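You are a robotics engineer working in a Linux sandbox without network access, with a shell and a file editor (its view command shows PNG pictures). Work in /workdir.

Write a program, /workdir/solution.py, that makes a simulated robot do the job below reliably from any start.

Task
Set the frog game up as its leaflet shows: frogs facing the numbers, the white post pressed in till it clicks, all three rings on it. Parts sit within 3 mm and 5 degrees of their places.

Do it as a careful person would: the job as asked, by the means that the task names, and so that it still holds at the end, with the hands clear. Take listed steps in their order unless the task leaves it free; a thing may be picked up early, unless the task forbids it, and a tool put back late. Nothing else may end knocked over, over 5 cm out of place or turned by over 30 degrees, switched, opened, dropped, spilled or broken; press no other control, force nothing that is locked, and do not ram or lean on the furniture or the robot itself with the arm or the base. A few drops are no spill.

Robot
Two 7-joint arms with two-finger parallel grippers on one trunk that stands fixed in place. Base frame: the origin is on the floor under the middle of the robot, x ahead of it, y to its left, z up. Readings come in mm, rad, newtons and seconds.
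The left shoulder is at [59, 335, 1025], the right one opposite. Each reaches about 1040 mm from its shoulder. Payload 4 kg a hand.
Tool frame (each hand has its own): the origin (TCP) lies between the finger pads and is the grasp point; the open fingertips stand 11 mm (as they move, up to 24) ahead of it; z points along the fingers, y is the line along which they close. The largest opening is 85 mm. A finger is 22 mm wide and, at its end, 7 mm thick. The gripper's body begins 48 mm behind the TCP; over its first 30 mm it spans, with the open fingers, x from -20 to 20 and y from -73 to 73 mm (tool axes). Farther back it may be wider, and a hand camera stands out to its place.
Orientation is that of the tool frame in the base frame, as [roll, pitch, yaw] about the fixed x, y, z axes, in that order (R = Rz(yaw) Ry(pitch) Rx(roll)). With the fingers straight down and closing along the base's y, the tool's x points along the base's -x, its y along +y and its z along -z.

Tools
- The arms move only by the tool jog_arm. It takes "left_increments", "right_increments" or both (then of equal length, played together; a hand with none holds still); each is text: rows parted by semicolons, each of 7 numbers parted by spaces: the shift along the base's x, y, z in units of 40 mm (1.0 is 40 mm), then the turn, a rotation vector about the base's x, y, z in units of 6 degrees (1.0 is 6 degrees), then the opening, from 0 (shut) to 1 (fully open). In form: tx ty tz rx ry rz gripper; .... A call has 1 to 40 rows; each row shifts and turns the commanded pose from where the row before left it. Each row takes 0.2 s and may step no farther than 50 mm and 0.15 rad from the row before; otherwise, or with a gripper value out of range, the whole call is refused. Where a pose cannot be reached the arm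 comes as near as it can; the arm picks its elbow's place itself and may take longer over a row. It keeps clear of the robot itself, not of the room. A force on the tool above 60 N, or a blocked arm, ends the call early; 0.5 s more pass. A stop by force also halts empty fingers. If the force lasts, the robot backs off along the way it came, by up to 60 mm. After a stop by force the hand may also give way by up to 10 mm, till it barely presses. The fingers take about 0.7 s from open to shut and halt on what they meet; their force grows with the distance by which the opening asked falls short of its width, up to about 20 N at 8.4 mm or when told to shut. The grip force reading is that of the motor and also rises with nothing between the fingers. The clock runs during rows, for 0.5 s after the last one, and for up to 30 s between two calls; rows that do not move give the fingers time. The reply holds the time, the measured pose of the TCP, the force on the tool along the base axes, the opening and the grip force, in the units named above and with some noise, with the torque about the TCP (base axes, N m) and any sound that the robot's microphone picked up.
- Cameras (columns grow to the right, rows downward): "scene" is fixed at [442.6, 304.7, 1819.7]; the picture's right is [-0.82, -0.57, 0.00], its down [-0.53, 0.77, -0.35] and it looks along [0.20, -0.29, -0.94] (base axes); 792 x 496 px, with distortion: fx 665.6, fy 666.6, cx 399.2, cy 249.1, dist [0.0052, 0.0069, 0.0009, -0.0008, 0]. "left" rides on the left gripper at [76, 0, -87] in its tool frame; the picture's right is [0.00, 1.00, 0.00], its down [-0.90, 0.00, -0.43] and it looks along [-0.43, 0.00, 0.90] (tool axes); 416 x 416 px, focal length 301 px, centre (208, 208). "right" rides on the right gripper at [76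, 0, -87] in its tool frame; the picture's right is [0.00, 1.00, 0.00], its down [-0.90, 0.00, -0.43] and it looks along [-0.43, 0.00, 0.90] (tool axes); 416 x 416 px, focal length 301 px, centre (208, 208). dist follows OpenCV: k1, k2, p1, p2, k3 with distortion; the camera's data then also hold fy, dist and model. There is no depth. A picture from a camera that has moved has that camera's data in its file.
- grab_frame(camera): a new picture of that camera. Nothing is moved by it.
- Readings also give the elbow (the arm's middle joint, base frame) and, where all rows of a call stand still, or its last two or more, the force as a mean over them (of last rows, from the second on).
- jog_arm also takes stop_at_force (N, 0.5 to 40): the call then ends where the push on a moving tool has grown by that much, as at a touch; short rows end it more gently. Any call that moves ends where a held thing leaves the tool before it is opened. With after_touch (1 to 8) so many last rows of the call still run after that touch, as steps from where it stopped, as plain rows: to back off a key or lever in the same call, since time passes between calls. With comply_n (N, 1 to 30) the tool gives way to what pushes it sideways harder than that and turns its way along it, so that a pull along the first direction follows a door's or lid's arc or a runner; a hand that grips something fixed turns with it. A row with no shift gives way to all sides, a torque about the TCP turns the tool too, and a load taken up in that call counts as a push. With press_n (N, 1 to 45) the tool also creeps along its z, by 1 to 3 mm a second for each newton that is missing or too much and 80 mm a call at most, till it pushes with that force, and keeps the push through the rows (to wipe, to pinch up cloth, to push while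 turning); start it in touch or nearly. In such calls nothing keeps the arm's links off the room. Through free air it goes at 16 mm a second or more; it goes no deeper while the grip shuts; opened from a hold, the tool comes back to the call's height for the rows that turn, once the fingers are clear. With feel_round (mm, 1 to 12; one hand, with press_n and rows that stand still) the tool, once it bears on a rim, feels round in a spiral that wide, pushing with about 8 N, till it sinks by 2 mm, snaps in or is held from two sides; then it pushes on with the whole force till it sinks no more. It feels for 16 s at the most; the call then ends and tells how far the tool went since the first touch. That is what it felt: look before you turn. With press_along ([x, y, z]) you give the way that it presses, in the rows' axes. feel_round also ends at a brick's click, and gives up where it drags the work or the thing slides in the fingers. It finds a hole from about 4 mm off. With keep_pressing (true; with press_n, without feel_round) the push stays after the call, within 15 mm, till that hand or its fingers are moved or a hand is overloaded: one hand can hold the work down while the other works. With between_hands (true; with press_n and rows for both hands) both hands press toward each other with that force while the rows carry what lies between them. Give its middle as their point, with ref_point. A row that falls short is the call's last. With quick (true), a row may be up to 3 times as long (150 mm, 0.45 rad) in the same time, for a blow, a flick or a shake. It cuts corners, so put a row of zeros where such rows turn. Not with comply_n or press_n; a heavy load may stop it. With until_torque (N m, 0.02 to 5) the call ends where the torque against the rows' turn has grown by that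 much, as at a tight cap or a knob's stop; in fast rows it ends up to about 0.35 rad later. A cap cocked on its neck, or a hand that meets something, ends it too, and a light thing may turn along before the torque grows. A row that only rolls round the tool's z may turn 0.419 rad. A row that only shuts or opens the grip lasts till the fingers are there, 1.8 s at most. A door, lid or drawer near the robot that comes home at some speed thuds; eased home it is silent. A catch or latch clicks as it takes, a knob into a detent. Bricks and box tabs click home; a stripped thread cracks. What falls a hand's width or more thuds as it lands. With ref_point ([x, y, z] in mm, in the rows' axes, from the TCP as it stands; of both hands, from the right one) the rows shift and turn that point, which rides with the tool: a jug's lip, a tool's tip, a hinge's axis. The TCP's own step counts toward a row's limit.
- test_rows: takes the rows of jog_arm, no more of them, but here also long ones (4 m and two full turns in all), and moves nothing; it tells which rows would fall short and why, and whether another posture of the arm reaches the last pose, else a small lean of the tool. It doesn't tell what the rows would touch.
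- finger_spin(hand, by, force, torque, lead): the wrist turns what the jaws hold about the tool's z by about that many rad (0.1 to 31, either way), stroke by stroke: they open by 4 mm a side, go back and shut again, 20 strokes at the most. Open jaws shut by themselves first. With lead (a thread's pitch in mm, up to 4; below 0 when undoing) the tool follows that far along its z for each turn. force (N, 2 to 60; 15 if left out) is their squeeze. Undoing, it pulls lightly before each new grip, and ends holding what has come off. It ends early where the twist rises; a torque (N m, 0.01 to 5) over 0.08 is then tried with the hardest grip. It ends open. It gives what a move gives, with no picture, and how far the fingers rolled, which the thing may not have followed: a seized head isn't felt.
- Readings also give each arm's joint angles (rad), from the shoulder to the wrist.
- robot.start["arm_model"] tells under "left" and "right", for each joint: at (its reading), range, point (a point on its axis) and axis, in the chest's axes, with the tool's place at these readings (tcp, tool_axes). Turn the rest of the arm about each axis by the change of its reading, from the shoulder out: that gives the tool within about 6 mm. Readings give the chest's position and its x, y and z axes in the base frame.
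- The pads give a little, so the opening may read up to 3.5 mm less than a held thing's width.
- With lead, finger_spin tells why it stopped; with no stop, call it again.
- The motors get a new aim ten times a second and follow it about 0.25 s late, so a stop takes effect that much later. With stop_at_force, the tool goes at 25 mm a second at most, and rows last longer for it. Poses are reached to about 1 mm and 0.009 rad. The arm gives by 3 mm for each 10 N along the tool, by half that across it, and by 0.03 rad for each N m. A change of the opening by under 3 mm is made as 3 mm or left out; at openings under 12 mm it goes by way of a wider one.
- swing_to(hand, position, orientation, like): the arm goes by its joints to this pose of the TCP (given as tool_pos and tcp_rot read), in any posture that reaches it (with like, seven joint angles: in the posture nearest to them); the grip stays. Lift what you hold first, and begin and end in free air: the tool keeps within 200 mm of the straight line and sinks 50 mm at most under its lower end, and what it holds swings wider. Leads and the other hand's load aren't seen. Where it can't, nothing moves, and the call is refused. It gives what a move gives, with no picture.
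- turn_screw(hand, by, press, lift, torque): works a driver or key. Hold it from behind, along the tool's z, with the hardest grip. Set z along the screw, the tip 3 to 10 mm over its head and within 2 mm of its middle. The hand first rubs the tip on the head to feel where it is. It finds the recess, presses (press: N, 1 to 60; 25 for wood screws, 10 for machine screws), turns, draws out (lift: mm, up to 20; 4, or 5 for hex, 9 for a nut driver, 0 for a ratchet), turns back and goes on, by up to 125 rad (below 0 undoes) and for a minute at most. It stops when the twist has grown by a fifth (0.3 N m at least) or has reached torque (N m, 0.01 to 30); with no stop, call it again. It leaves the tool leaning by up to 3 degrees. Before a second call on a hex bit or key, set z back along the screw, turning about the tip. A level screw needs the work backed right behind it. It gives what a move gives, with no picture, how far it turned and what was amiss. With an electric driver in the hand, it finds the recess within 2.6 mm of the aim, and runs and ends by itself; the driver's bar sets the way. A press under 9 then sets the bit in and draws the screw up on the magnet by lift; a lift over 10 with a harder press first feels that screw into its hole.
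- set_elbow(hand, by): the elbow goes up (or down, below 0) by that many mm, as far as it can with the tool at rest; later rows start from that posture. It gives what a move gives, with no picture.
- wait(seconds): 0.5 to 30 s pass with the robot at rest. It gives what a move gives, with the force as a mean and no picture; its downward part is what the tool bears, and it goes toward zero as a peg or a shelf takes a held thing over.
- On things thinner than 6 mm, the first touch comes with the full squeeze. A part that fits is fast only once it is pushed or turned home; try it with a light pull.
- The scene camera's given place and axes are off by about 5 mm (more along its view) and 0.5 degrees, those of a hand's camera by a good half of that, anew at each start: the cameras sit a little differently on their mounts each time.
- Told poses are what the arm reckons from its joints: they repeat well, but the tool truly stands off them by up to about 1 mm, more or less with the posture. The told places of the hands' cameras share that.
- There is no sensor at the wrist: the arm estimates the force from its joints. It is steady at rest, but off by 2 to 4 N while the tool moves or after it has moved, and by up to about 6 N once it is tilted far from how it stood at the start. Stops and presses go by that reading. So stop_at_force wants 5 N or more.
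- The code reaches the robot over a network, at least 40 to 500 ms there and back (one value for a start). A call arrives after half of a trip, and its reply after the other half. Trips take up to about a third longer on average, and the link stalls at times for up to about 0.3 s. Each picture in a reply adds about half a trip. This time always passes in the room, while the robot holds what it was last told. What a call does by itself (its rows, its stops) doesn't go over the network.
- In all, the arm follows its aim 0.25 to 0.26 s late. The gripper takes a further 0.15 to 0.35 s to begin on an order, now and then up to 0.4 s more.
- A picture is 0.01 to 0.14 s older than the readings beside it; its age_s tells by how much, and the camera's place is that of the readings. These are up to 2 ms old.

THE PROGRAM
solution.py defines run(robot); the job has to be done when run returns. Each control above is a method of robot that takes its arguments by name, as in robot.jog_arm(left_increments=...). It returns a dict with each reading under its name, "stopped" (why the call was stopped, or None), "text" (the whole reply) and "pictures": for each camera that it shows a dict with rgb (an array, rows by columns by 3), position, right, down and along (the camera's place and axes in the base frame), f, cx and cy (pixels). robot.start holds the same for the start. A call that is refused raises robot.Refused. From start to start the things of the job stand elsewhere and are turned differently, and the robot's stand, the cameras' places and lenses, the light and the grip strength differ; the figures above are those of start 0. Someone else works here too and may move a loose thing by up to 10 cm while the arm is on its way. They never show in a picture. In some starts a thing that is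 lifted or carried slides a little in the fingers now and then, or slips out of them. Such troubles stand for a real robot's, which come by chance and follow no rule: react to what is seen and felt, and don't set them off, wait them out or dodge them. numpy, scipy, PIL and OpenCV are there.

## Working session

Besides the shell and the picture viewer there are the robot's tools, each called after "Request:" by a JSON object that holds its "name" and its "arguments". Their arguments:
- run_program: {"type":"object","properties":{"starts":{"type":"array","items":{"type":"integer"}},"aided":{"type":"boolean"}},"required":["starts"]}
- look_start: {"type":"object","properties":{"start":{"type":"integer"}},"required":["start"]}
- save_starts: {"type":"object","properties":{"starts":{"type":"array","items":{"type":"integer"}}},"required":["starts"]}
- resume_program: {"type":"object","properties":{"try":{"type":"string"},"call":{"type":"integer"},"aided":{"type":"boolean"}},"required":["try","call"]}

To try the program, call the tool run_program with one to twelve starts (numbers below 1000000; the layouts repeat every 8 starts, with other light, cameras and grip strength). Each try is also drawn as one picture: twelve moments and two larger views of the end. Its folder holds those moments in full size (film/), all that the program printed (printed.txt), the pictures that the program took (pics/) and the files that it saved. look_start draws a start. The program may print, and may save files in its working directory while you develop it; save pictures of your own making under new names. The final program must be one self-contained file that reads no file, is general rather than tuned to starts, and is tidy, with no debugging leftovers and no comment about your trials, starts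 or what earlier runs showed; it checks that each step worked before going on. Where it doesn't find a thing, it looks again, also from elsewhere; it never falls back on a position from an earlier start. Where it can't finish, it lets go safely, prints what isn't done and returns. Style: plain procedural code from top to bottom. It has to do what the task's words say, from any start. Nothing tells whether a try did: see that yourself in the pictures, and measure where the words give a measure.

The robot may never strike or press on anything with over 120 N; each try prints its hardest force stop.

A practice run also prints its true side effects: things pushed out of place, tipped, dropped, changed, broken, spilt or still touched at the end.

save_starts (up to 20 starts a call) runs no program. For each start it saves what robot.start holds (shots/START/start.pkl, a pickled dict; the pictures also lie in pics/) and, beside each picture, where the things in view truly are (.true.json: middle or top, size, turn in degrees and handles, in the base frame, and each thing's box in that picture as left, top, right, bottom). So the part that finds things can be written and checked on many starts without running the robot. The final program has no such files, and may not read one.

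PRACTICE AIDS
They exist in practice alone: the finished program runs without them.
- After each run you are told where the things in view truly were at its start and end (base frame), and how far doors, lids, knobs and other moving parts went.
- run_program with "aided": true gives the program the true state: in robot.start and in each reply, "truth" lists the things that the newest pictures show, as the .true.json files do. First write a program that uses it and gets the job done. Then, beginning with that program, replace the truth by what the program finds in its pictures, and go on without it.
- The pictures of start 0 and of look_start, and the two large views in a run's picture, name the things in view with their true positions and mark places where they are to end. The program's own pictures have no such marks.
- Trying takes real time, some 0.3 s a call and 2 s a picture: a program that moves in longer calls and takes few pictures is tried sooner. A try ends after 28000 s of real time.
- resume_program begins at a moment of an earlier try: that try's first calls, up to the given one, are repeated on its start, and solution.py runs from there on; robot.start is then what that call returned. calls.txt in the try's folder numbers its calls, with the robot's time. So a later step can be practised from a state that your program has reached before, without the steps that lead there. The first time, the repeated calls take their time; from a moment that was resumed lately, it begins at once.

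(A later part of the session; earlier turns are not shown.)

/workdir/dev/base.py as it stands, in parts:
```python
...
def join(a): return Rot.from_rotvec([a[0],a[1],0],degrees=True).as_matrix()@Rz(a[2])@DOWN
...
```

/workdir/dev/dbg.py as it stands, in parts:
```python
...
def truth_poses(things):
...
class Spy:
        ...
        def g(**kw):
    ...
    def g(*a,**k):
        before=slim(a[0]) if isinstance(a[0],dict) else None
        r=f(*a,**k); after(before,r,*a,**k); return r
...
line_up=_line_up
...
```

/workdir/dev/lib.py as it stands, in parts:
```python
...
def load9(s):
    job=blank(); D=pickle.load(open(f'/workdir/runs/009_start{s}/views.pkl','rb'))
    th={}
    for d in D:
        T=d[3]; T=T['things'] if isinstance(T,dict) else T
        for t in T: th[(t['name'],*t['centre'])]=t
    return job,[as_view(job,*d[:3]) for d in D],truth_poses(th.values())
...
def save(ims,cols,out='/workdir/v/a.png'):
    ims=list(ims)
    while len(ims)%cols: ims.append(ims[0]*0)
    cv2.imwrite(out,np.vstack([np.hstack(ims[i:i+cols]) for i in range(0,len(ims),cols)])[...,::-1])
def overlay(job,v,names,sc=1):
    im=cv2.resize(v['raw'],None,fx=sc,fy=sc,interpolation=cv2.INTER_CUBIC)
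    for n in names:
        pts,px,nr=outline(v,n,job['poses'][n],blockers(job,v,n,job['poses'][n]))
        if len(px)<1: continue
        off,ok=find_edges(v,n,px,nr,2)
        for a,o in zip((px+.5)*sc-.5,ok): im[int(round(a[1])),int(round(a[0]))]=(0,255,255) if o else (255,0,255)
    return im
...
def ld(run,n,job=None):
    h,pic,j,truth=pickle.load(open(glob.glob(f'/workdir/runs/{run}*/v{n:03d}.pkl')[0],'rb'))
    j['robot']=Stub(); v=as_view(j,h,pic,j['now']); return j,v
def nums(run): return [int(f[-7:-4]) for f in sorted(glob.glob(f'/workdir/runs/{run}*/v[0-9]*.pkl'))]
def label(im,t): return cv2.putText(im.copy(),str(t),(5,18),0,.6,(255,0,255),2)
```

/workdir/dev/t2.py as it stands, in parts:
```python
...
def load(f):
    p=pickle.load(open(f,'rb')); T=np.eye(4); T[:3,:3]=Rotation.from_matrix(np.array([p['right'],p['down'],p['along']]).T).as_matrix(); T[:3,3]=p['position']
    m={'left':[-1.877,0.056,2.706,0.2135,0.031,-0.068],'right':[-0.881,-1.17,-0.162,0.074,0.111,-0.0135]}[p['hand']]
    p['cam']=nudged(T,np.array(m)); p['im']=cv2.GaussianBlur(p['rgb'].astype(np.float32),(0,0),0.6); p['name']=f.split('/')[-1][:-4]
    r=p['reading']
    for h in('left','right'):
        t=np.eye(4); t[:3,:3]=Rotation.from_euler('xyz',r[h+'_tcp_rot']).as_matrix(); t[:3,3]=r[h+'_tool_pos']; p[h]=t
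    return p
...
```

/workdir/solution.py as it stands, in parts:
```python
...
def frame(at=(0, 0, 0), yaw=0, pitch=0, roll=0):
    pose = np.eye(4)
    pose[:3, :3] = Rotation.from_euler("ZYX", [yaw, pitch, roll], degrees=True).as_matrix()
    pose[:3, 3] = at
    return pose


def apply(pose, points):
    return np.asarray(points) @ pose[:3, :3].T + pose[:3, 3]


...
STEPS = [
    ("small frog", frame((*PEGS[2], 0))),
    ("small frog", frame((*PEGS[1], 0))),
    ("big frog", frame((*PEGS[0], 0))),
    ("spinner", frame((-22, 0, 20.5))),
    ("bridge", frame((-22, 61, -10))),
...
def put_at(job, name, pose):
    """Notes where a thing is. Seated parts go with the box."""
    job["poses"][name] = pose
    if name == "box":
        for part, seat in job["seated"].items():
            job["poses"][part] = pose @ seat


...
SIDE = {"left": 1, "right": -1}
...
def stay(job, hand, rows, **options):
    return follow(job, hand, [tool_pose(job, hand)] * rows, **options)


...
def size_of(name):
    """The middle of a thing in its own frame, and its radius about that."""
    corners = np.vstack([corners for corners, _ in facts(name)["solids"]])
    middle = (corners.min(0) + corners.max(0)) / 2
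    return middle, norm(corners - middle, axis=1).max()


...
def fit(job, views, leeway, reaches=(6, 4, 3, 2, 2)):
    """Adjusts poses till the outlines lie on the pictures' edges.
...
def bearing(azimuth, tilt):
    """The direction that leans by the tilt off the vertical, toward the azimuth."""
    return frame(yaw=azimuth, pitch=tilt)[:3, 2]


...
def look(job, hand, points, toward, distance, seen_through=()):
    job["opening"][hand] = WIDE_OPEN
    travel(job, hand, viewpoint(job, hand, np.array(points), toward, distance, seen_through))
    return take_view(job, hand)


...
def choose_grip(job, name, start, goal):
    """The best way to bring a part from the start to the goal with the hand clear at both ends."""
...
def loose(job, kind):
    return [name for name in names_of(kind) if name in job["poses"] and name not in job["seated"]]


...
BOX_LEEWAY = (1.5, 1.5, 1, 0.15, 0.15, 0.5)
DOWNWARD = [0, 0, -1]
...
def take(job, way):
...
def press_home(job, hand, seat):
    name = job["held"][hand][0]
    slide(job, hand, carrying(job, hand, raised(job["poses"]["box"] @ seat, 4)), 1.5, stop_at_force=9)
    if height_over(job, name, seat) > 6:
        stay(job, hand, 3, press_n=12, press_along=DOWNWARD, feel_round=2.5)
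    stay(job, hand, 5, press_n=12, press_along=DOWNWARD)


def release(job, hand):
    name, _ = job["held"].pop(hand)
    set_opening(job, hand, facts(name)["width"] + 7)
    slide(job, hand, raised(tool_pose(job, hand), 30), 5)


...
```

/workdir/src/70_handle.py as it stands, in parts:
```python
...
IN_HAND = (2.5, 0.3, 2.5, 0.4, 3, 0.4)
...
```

```bash
cd /workdir; cat > dev/e10.py <<'E'
def run(robot):
    job=resume(robot)
    T=truth_poses(job['robot'].truth.values())
    job['poses']['big frog']=frame((745,202,740),-52+90)@frame((2,0,0))
    for kind,seat in STEPS[len(job['seated']):]:
        goal=job['poses']['box']@seat
        way=min((choose_grip(job,n,job['poses'][n],goal) for n in loose(job,kind)),key=lambda g:g['cost'])
        name,hand=way['name'],way['hand']; print('==',name,hand,round(way['cost'],1),'t',job['now']['t'],'call',job['robot'].n)
        seat=inv(job['poses']['box'])@way['end']; DBG.pop('seat',0)
        take(job,way); line_up(job,hand,seat); press_home(job,hand,seat)
        if kind=='post': stay(job,hand,4,press_n=30,press_along=DOWNWARD)
        release(job,hand); job['seated'][name]=seat; put_at(job,'box',job['poses']['box'])
        v=[look(job,hand,[apply(job['poses'][name],size_of(name)[0])],bearing(180-30*SIDE[hand],40),220,[name])]
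        fit(job,v,{'box':BOX_LEEWAY}); fit(job,v,{name:(2,2,3,1,1,2)})
    print('\n'*12)
E
cat >> dev/dbg.py <<'E'
def resume(robot):
    import base64,zlib
    job=pickle.loads(zlib.decompress(base64.b64decode(STATE))); job['robot']=Spy(robot); job['robot'].n=STATE_N; job['now']=robot.start; DBG['job']=job
    return job
E
cat > dev/mk.py <<'E'
"""mk.py MAIN [RUN N]: builds the dev solution"""
import sys,glob,pickle,base64,zlib
s=''.join(open(f).read() for f in sorted(glob.glob('/workdir/src/*.py')))+open('/workdir/dev/dbg.py').read()
if len(sys.argv)>2:
    n=int(sys.argv[3]); j=pickle.load(open(glob.glob(f'/workdir/runs/{sys.argv[2]}*/v{n:03d}.pkl')[0],'rb'))[2]
    s+=f'STATE={base64.b64encode(zlib.compress(pickle.dumps(j)))!r}\nSTATE_N={n}\n'
if sys.argv[1]!='-': s+=open(f'/workdir/dev/{sys.argv[1]}.py').read()
open('/workdir/solution.py','w').write(s); compile(s,'s','exec')
E
python dev/mk.py e10 014 99
```

```text
(no output)
```

Request:
{"name": "resume_program", "arguments": {"try": "014_start0", "call": 99, "aided": true}}

```text
start 0: the program crashed; ended at 601 s after 159 calls; force stops 0; side effects: none; picture: runs/015_start0/film.png
truly, at the start (base frame, mm): frog game box middle [739.0, -10.0, 786.0], turned -85.0 degrees; red back board middle [719.0, -281.0, 804.0], turned -86.0 degrees; blue side board middle [666.0, -265.0, 791.0], turned -86.0 degrees; brass bridge middle [539.0, -161.0, 761.0], turned -116.0 degrees; blue side board middle [614.0, -269.0, 791.0], turned -86.0 degrees; brass bridge middle [673.0, -435.0, 761.0], turned -55.0 degrees; big brass frog middle [755.0, 268.0, 772.0], turned -59.0 degrees; small brass frog middle [746.0, 349.0, 763.0], turned -65.0 degrees; small brass frog middle [744.0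, 158.0, 763.0], turned -100.0 degrees; paddle spinner middle [553.0, 141.0, 755.0], turned -110.0 degrees; throwing ring middle [686.0, 356.0, 744.0], turned -78.0 degrees; throwing ring middle [659.0, 258.0, 744.0], turned -94.0 degrees; throwing ring middle [589.0, 54.0, 744.0], turned -71.0 degrees; white ring post middle [633.0, -367.0, 775.0], turned -86.0 degrees; board holder middle [667.0, -285.0, 750.0], turned -86.0 degrees
truly, at the end (base frame, mm): frog game box middle [693.0, -23.0, 786.0], turned -113.0 degrees; red back board middle [777.0, -58.0, 852.0], turned -113.0 degrees; blue side board middle [747.0, 63.0, 839.0], turned -23.0 degrees; brass bridge middle [697.0, 41.0, 816.0], turned -113.0 degrees; blue side board middle [669.0, -122.0, 839.0], turned -23.0 degrees; brass bridge middle [651.0, -72.0, 816.0], turned 67.0 degrees; big brass frog middle [735.0, -41.0, 836.0], turned -113.0 degrees; small brass frog middle [762.0, 11.0, 827.0], turned -112.0 degrees; small brass frog middle [717.0, -96.0, 827.0], turned -112.0 degrees; paddle spinner middle [674.0, -15.0, 824.0], turned -113.0 degrees; throwing ring middle [686.0, 356.0, 744.0], turned -78.0 degrees; throwing ring middle [659.0, 258.0, 744.0], turned -94.0 degrees; throwing ring middle [589.0, 54.0, 744.0], turned -71.0 degrees; white ring post middle [633.0, -367.0, 775.0], turned -86.0 degrees; board holder middle [667.0, -285.0, 750.0], turned -86.0 degrees; lantern roof middle [770.0, -640.0, 769.0], turned -90.0 degrees
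6 0.17 0.19 -0.08 0.03 -0.02]; box 0.38 [0.00 0.30 0.01 0.00 0.00 -0.18]
    #226 off seat [-1.18 0.47 11.67 0.26 0.37 -0.18] [-2.6, 3.4, -0.9]
    #227 off seat [0.11 -0.34 11.67 -0.03 -0.03 -0.14] [-2.6, 4.1, -0.6]
    #228 off seat [0.11 -0.12 3.45 -0.26 -0.03 0.38] [-2.7, 3.5, 0.1]
    #229 jog_a [('press', 12)] [-7.1, 1.3, 11.3] 8.0 
    #229 off seat [0.51 -0.13 -1.44 -0.54 -0.08 0.19] [-7.1, 1.3, 11.3]
  #232 odd posture right [  61.   47.   34.   75.   -1.   33. -108.] [595.  41. -94.] 102
  #233 fit box 0.89 [-0.39 0.14 -0.21 -0.01 0.00 0.16]
  #233 fit blue board 1 0.79 [0.16 -0.20 -0.79 -0.13 -0.17 -0.06]
== blue board 2 right 0.9 t 546.6 call 233
  #234 odd posture right [ 38.  50.  35.  75.  -2.  65. -97.] [595.  71. -90.] 113
  #235 fit blue board 2 0.86 [-0.06 -0.08 -0.07 0.00 0.00 0.24]
  #242 fit blue board 2 0.63 [-1.17 2.64 -6.08 3.33 0.10 -0.01]; box 0.19 [0.23 -0.15 -0.06 0.00 -0.00 0.01]
  #246 fit blue board 2 0.62 [-0.14 -0.80 -0.82 -0.31 0.04 0.03]; box 0.19 [-0.09 -0.18 -0.21 0.00 0.00 -0.11]
    #249 off seat [0.19 0.71 10.99 0.10 -0.14 0.13] [-0.6, 3.0, -0.9]
    #250 off seat [0.59 0.25 8.27 -0.59 0.32 0.05] [-5.4, 3.3, 4.6]
    #251 jog_a [('press', 12), ('feel_', 2.5)] [-0.6, 2.3, -0.2] 8.0 the right went: [1.9, -2.6, -6.5] | stopped in row 3 (right hand): it sank and bears again, or is held from two sides
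    #251 off seat [0.57 -0.78 1.93 0.61 -1.01 0.12] [-0.6, 2.3, -0.2]
    #252 jog_a [('press', 12)] [-4.8, 1.1, 12.4] 8.0 
    #252 off seat [1.06 -1.12 1.75 0.44 -1.01 0.18] [-4.8, 1.1, 12.4]
  #255 odd posture right [ 53.  31.  33.  98.   0.  30. -92.] [498.  37. -86.] 96
  #256 fit box 0.78 [-0.16 0.26 -0.02 -0.01 0.01 0.06]
  #256 fit blue board 2 0.76 [0.22 0.40 -0.84 0.00 0.09 0.03]
== post right 0.1 t 592.3 call 256
  #258 fit post 0.40 [0.27 0.53 -0.00 0.00 0.00 0.02]
Traceback (most recent call last):
  File "solution.py", line 1297, in run
    take(job,way); line_up(job,hand,seat); press_home(job,hand,seat)
    ~~~~^^^^^^^^^
  File "solution.py", line 1144, in take
    confirm(job, [take_view(job, hand)], name)
    ~~~~~~~^^^^^^^^^^^^^^^^^^^^^^^^^^^^^^^^^^^
  File "solution.py", line 1135, in confirm
    raise RuntimeError(f"the {name} is not where it was")
RuntimeError: the post is not where it was
```

```bash
cd /workdir; cut -c1-190 runs/015_start0/printed.txt | head -100
```

```text
== big frog left 2.7 t 269.1 call 99
  #101 fit big frog 0.80 [-0.62 -0.31 0.09 -0.00 -0.00 -0.34]
  #108 fit big frog 0.83 [-0.23 -0.42 0.46 0.01 0.17 -0.07]; box 0.72 [-0.85 -0.15 -0.08 0.06 0.04 -0.02]
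  #112 fit big frog 0.83 [0.46 0.08 -0.12 -0.22 -0.02 0.16]; box 0.73 [0.26 0.14 -0.05 -0.07 -0.01 -0.01]
    #115 off seat [-0.29 -0.15 9.67 -0.12 -0.11 -0.08] [0.9, 0.3, -1.6]
    #116 off seat [0.21 -0.05 4.67 -0.12 -0.11 -0.08] [0.4, 0.8, -2.8]
    #117 jog_a [('press', 12)] [-5.3, 4.8, 7.2] 46.1 
    #117 off seat [0.34 0.15 0.22 -0.02 -0.28 -0.02] [-5.3, 4.8, 7.2]
  #120 odd posture left [  64.   46.   39.   81.   -5.   29. -104.] [572.  38. -94.] 118
  #121 fit box 0.75 [0.48 0.34 0.38 -0.01 0.02 0.03]
  #121 fit big frog 0.74 [1.21 -0.33 -1.08 0.10 0.44 -1.21]
== spinner left 1.9 t 311.6 call 121
  #123 fit spinner 0.59 [0.86 -0.23 0.05 -0.00 0.00 0.45]
  #130 fit spinner 0.38 [-0.80 -0.66 0.87 -0.15 -0.12 -0.45]; box 0.77 [-0.73 -0.47 -0.14 0.01 0.04 -0.03]
  #134 fit spinner 0.37 [-0.18 0.17 0.17 0.00 -0.11 -0.02]; box 0.76 [-0.02 0.09 0.25 -0.02 0.08 0.03]
    #137 off seat [0.53 -0.08 11.13 0.35 0.17 0.17] [0.7, 1.6, 0.1]
    #138 off seat [-0.45 0.16 4.54 -0.34 0.05 0.16] [1.0, 0.0, 0.2]
    #139 jog_a [('press', 12)] [-1.9, 3.1, 10.7] 55.6 
    #139 off seat [0.87 0.03 -0.66 -0.33 -0.41 0.16] [-1.9, 3.1, 10.7]
  #142 odd posture left [ 62.  39.  29.  91.  11.  28. -95.] [529.  37. -76.] 90
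  #143 fit box 0.77 [0.63 0.08 -0.13 0.00 -0.09 0.02]
  #143 fit spinner 0.48 [1.16 0.11 0.48 0.03 -0.01 0.02]
== bridge 1 right 0.5 t 355.4 call 143
  #146 fit bridge 1 0.72 [0.25 -0.23 0.16 0.00 -0.00 -0.09]
  #153 fit bridge 1 0.67 [0.18 -0.52 -2.19 -4.02 -0.02 -0.11]; box 0.83 [0.06 -0.33 0.02 0.05 -0.01 -0.06]
  #157 fit bridge 1 0.76 [0.29 0.69 1.07 0.81 0.02 -0.11]; box 0.84 [0.14 -0.15 -0.09 -0.02 -0.03 -0.00]
    #160 off seat [-0.62 0.38 11.26 0.26 0.14 -0.10] [1.2, 1.6, 0.2]
    #161 off seat [0.41 0.40 3.93 -0.03 -0.31 -0.14] [1.5, 0.8, -0.5]
    #162 jog_a [('press', 12)] [-1.0, 1.5, 10.0] 16.0 
    #162 off seat [0.90 2.61 -0.73 0.38 -0.53 -0.10] [-1.0, 1.5, 10.0]
  #165 odd posture right [ -6.  48. -41.  82.  12.  30.  78.] [556.  34.  78.] 106
  #166 fit box 0.85 [-0.04 0.18 0.13 -0.02 0.07 0.05]
  #166 fit bridge 1 0.75 [1.45 1.70 -1.43 -0.23 0.34 0.94]
== bridge 2 right 0.9 t 405.3 call 166
  #167 odd posture right [ 19.  47.  32.  86.  -5.  36. -50.] [545.  42. -45.] 113
  #168 fit bridge 2 0.69 [-0.34 -0.15 0.15 0.00 0.00 -0.25]
  #175 fit bridge 2 0.85 [-0.40 1.79 1.39 1.36 0.10 -0.20]; box 0.81 [0.07 0.21 0.23 0.02 -0.00 -0.04]
  #179 fit bridge 2 0.80 [0.18 -0.12 0.03 -0.11 -0.07 0.08]; box 0.84 [-0.14 -0.20 -0.02 -0.00 0.13 0.03]
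    #182 off seat [0.29 -0.72 11.01 -0.05 0.44 0.28] [1.1, 1.0, 0.2]
    #183 off seat [-0.23 -0.26 3.52 -0.22 -0.08 -0.26] [0.2, 0.6, 0.6]
    #184 jog_a [('press', 12)] [-2.4, -0.1, 11.1] 16.0 
    #184 off seat [-0.27 -1.40 1.75 -0.73 0.07 -0.16] [-2.4, -0.1, 11.1]
  #187 odd posture right [-29.  48. -50.  94.   3.  31.  92.] [502.  41.  84.] 143
  #188 fit box 0.79 [-0.04 0.18 0.06 0.02 -0.07 -0.01]
  #188 fit bridge 2 0.70 [-1.71 -0.23 -3.06 0.09 0.06 -1.02]
== red board right 0.8 t 454.4 call 188
  #190 fit red board 0.87 [0.12 -0.57 0.05 0.00 0.00 0.27]
  #197 fit red board 0.86 [0.51 0.49 -0.16 0.68 -0.10 0.07]; box 0.84 [0.29 -0.41 0.08 0.04 0.02 -0.01]
  #201 fit red board 0.86 [0.24 0.23 0.53 0.32 -0.18 0.07]; box 0.85 [-0.27 0.00 -0.00 -0.01 0.04 0.02]
    #204 off seat [0.52 0.14 11.78 0.11 -0.15 -0.02] [1.6, 1.5, 0.1]
    #205 off seat [0.72 0.32 3.29 0.16 -0.15 -0.02] [0.7, 2.3, 0.6]
    #206 jog_a [('press', 12)] [-2.5, -0.3, 10.3] 8.0 
    #206 off seat [1.38 0.53 -0.78 0.57 -0.25 -0.07] [-2.5, -0.3, 10.3]
  #209 odd posture right [-16.  48. -41.  77.   5.  33.  73.] [577.  38.  65.] 105
  #210 fit box 0.80 [0.29 0.09 -0.07 0.02 0.00 0.01]
  #210 fit red board 0.73 [0.04 0.11 -0.96 -0.05 0.02 -0.03]
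== blue board 1 right 1.3 t 493.8 call 210
  #212 odd posture right [  40.   64.   39.   53.    4.   80. -104.] [664.  87. -82.] 100
  #213 fit blue board 1 0.92 [-0.25 -0.37 0.01 0.00 0.00 0.21]
  #220 fit blue board 1 0.86 [-0.91 0.45 -0.32 -0.29 -0.13 0.03]; box 0.38 [0.00 0.00 0.00 0.00 0.00 0.00]
  #224 fit blue board 1 0.85 [-0.06 0.17 0.19 -0.08 0.03 -0.02]; box 0.38 [0.00 0.30 0.01 0.00 0.00 -0.18]
    #226 off seat [-1.18 0.47 11.67 0.26 0.37 -0.18] [-2.6, 3.4, -0.9]
    #227 off seat [0.11 -0.34 11.67 -0.03 -0.03 -0.14] [-2.6, 4.1, -0.6]
    #228 off seat [0.11 -0.12 3.45 -0.26 -0.03 0.38] [-2.7, 3.5, 0.1]
    #229 jog_a [('press', 12)] [-7.1, 1.3, 11.3] 8.0 
    #229 off seat [0.51 -0.13 -1.44 -0.54 -0.08 0.19] [-7.1, 1.3, 11.3]
  #232 odd posture right [  61.   47.   34.   75.   -1.   33. -108.] [595.  41. -94.] 102
  #233 fit box 0.89 [-0.39 0.14 -0.21 -0.01 0.00 0.16]
  #233 fit blue board 1 0.79 [0.16 -0.20 -0.79 -0.13 -0.17 -0.06]
== blue board 2 right 0.9 t 546.6 call 233
  #234 odd posture right [ 38.  50.  35.  75.  -2.  65. -97.] [595.  71. -90.] 113
  #235 fit blue board 2 0.86 [-0.06 -0.08 -0.07 0.00 0.00 0.24]
  #242 fit blue board 2 0.63 [-1.17 2.64 -6.08 3.33 0.10 -0.01]; box 0.19 [0.23 -0.15 -0.06 0.00 -0.00 0.01]
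  #246 fit blue board 2 0.62 [-0.14 -0.80 -0.82 -0.31 0.04 0.03]; box 0.19 [-0.09 -0.18 -0.21 0.00 0.00 -0.11]
    #249 off seat [0.19 0.71 10.99 0.10 -0.14 0.13] [-0.6, 3.0, -0.9]
    #250 off seat [0.59 0.25 8.27 -0.59 0.32 0.05] [-5.4, 3.3, 4.6]
    #251 jog_a [('press', 12), ('feel_', 2.5)] [-0.6, 2.3, -0.2] 8.0 the right went: [1.9, -2.6, -6.5] | stopped in row 3 (right hand): it sank and bears again, or is held from two sides
    #251 off seat [0.57 -0.78 1.93 0.61 -1.01 0.12] [-0.6, 2.3, -0.2]
    #252 jog_a [('press', 12)] [-4.8, 1.1, 12.4] 8.0 
    #252 off seat [1.06 -1.12 1.75 0.44 -1.01 0.18] [-4.8, 1.1, 12.4]
  #255 odd posture right [ 53.  31.  33.  98.   0.  30. -92.] [498.  37. -86.] 96
  #256 fit box 0.78 [-0.16 0.26 -0.02 -0.01 0.01 0.06]
  #256 fit blue board 2 0.76 [0.22 0.40 -0.84 0.00 0.09 0.03]
== post right 0.1 t 592.3 call 256
  #258 fit post 0.40 [0.27 0.53 -0.00 0.00 0.00 0.02]
Traceback (most recent call last):
  File "solution.py", line 1297, in run
    take(job,way); line_up(job,hand,seat); press_home(job,hand,seat)
    ~~~~^^^^^^^^^
  File "solution.py", line 1144, in take
    confirm(job, [take_view(job, hand)], name)
    ~~~~~~~^^^^^^^^^^^^^^^^^^^^^^^^^^^^^^^^^^^
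  File "solution.py", line 1135, in confirm
    raise RuntimeError(f"the {name} is not where it was")
RuntimeError: the post is not where it was
```

View /workdir/runs/015_start0/film.png

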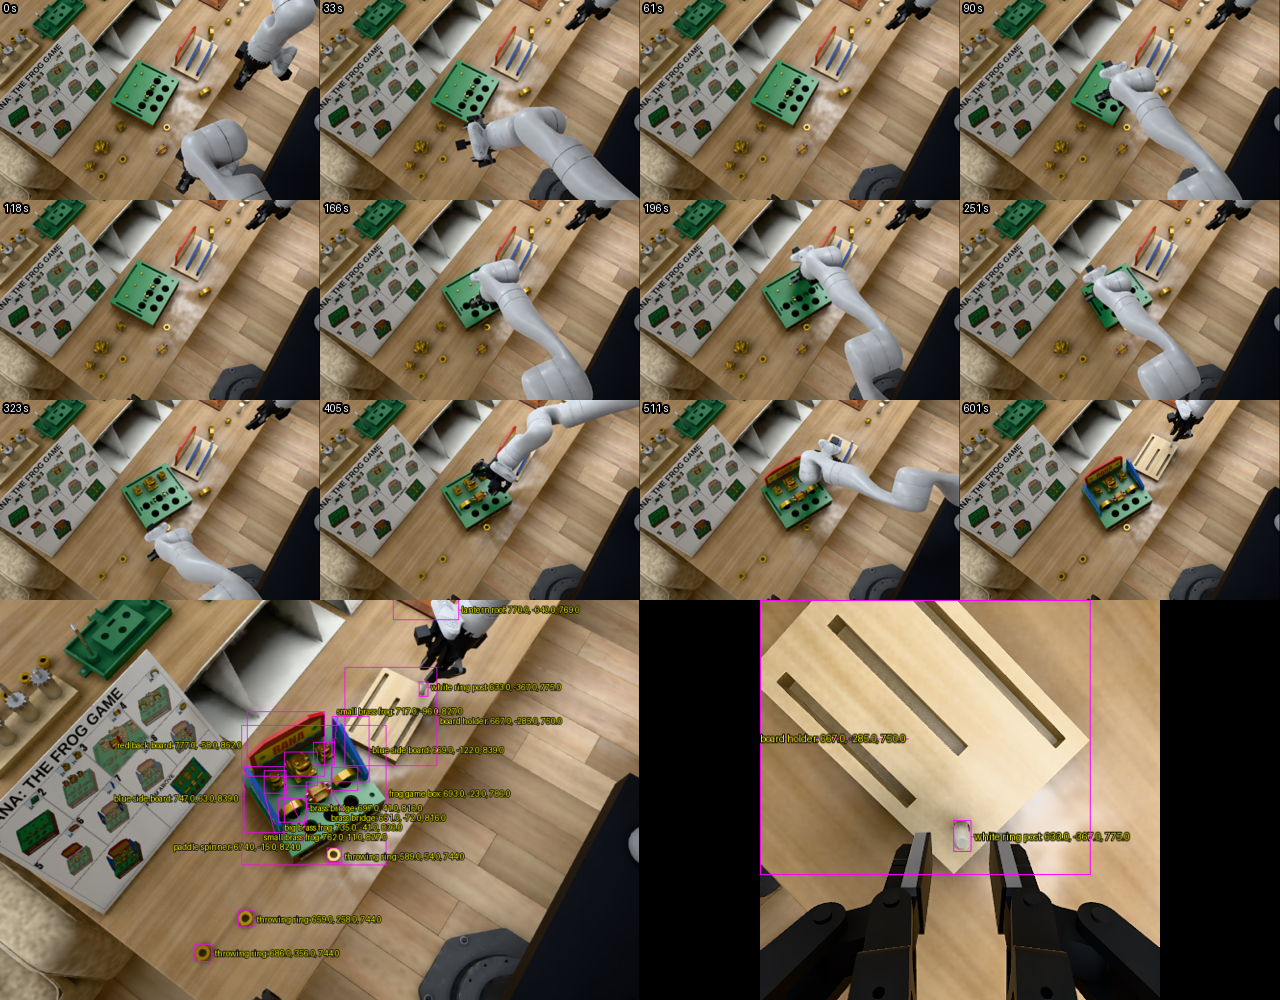

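```bash
cd /workdir; cat > dev/s1.py <<'E'
exec(open('dev/lib.py').read())
run=sys.argv[1]; ims=[]; cols=int(sys.argv[2]); sc=float(sys.argv[3])
for n in map(int,sys.argv[4:]):
    j,v=ld(run,n); names=[nm for nm,_ in j['held'].values()]+['box']
    if j['held']: fit(j,[v],{names[0]:IN_HAND,'box':BOX_LEEWAY})
    else: names=[x for x in j['poses'] if x!='holder']
    ims.append(label(overlay(j,v,names,sc),n))
save(ims,cols)
E
python dev/s1.py 015 3 1 130 153 197 220 242 258
```

```text
(no output)
```

View /workdir/v/a.png

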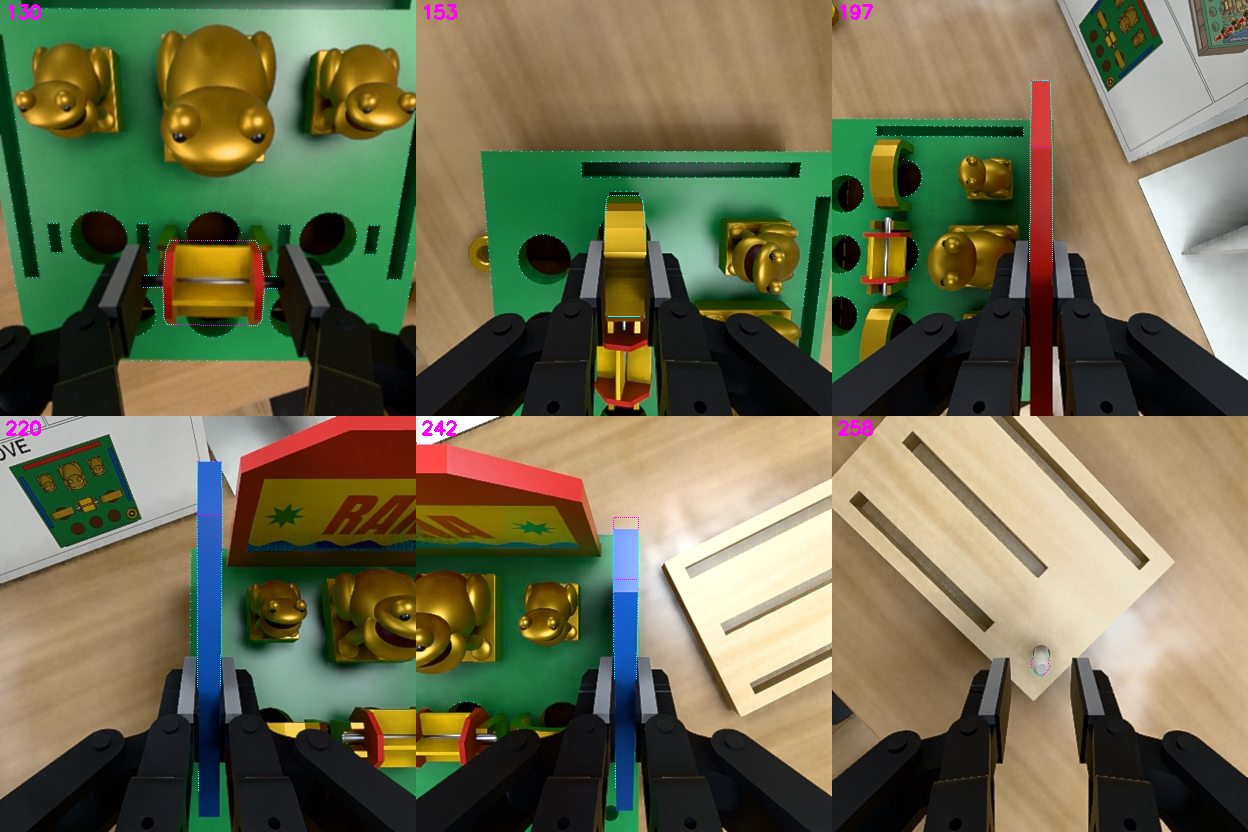

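```bash
cd /workdir; cat > dev/s2.py <<'E'
exec(open('dev/lib.py').read())
job,V,T=load9(int(sys.argv[1])); print(len(V)); print([ (v['hand'],v['camera'][:3,3].round().tolist()) for v in V])
st=pickle.load(open('shots/3/start.pkl','rb')); print(st.keys(),st['chest position'],st['chest axes'])
print([pickle.load(open(f'shots/{s}/start.pkl','rb'))['chest position'] for s in range(16)])
ims=[]
for n in nums('014')[:6]:
    j,v=ld('014',n); ims.append(v['raw'])
save(ims,3)
E
python dev/s2.py 0
```

```text
8
[('left', [649.0, 301.0, 1140.0]), ('left', [650.0, 51.0, 1140.0]), ('right', [651.0, -319.0, 1139.0]), ('right', [651.0, -71.0, 1140.0]), ('right', [723.0, -292.0, 1007.0]), ('right', [561.0, -216.0, 958.0]), ('left', [722.0, 249.0, 1008.0]), ('left', [561.0, 175.0, 959.0])]
dict_keys(['stopped', 'text', 't', 'left_tool_pos', 'left_tcp_rot', 'left_ft_force', 'left_wrist_torque', 'left_gripper_width', 'left_grasp_force', 'left_joint angles', 'left_elbow', 'right_tool_pos', 'right_tcp_rot', 'right_ft_force', 'right_wrist_torque', 'right_gripper_width', 'right_grasp_force', 'right_joint angles', 'right_elbow', 'chest position', 'chest axes', 'pictures', 'arm_model']) [0.0, 0.1, 1024.7] [[1.0, -0.0004, 0.0], [0.0004, 1.0, 0.0], [0.0, 0.0, 1.0]]
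[[0.0, 0.0, 1024.6], [-0.0, 0.0, 1024.9], [-0.1, -0.1, 1024.8], [0.0, 0.1, 1024.7], [0.0, -0.1, 1024.9], [-0.1, -0.1, 1024.8], [-0.1, 0.1, 1024.8], [0.0, -0.1, 1024.8], [-0.0, -0.1, 1024.8], [0.1, -0.1, 1024.8], [0.0, 0.2, 1024.7], [0.1, -0.1, 1024.7], [-0.0, -0.1, 1024.8], [0.2, -0.0, 1024.9], [0.0, 0.2, 1024.7], [0.1, -0.1, 1024.8]]
```

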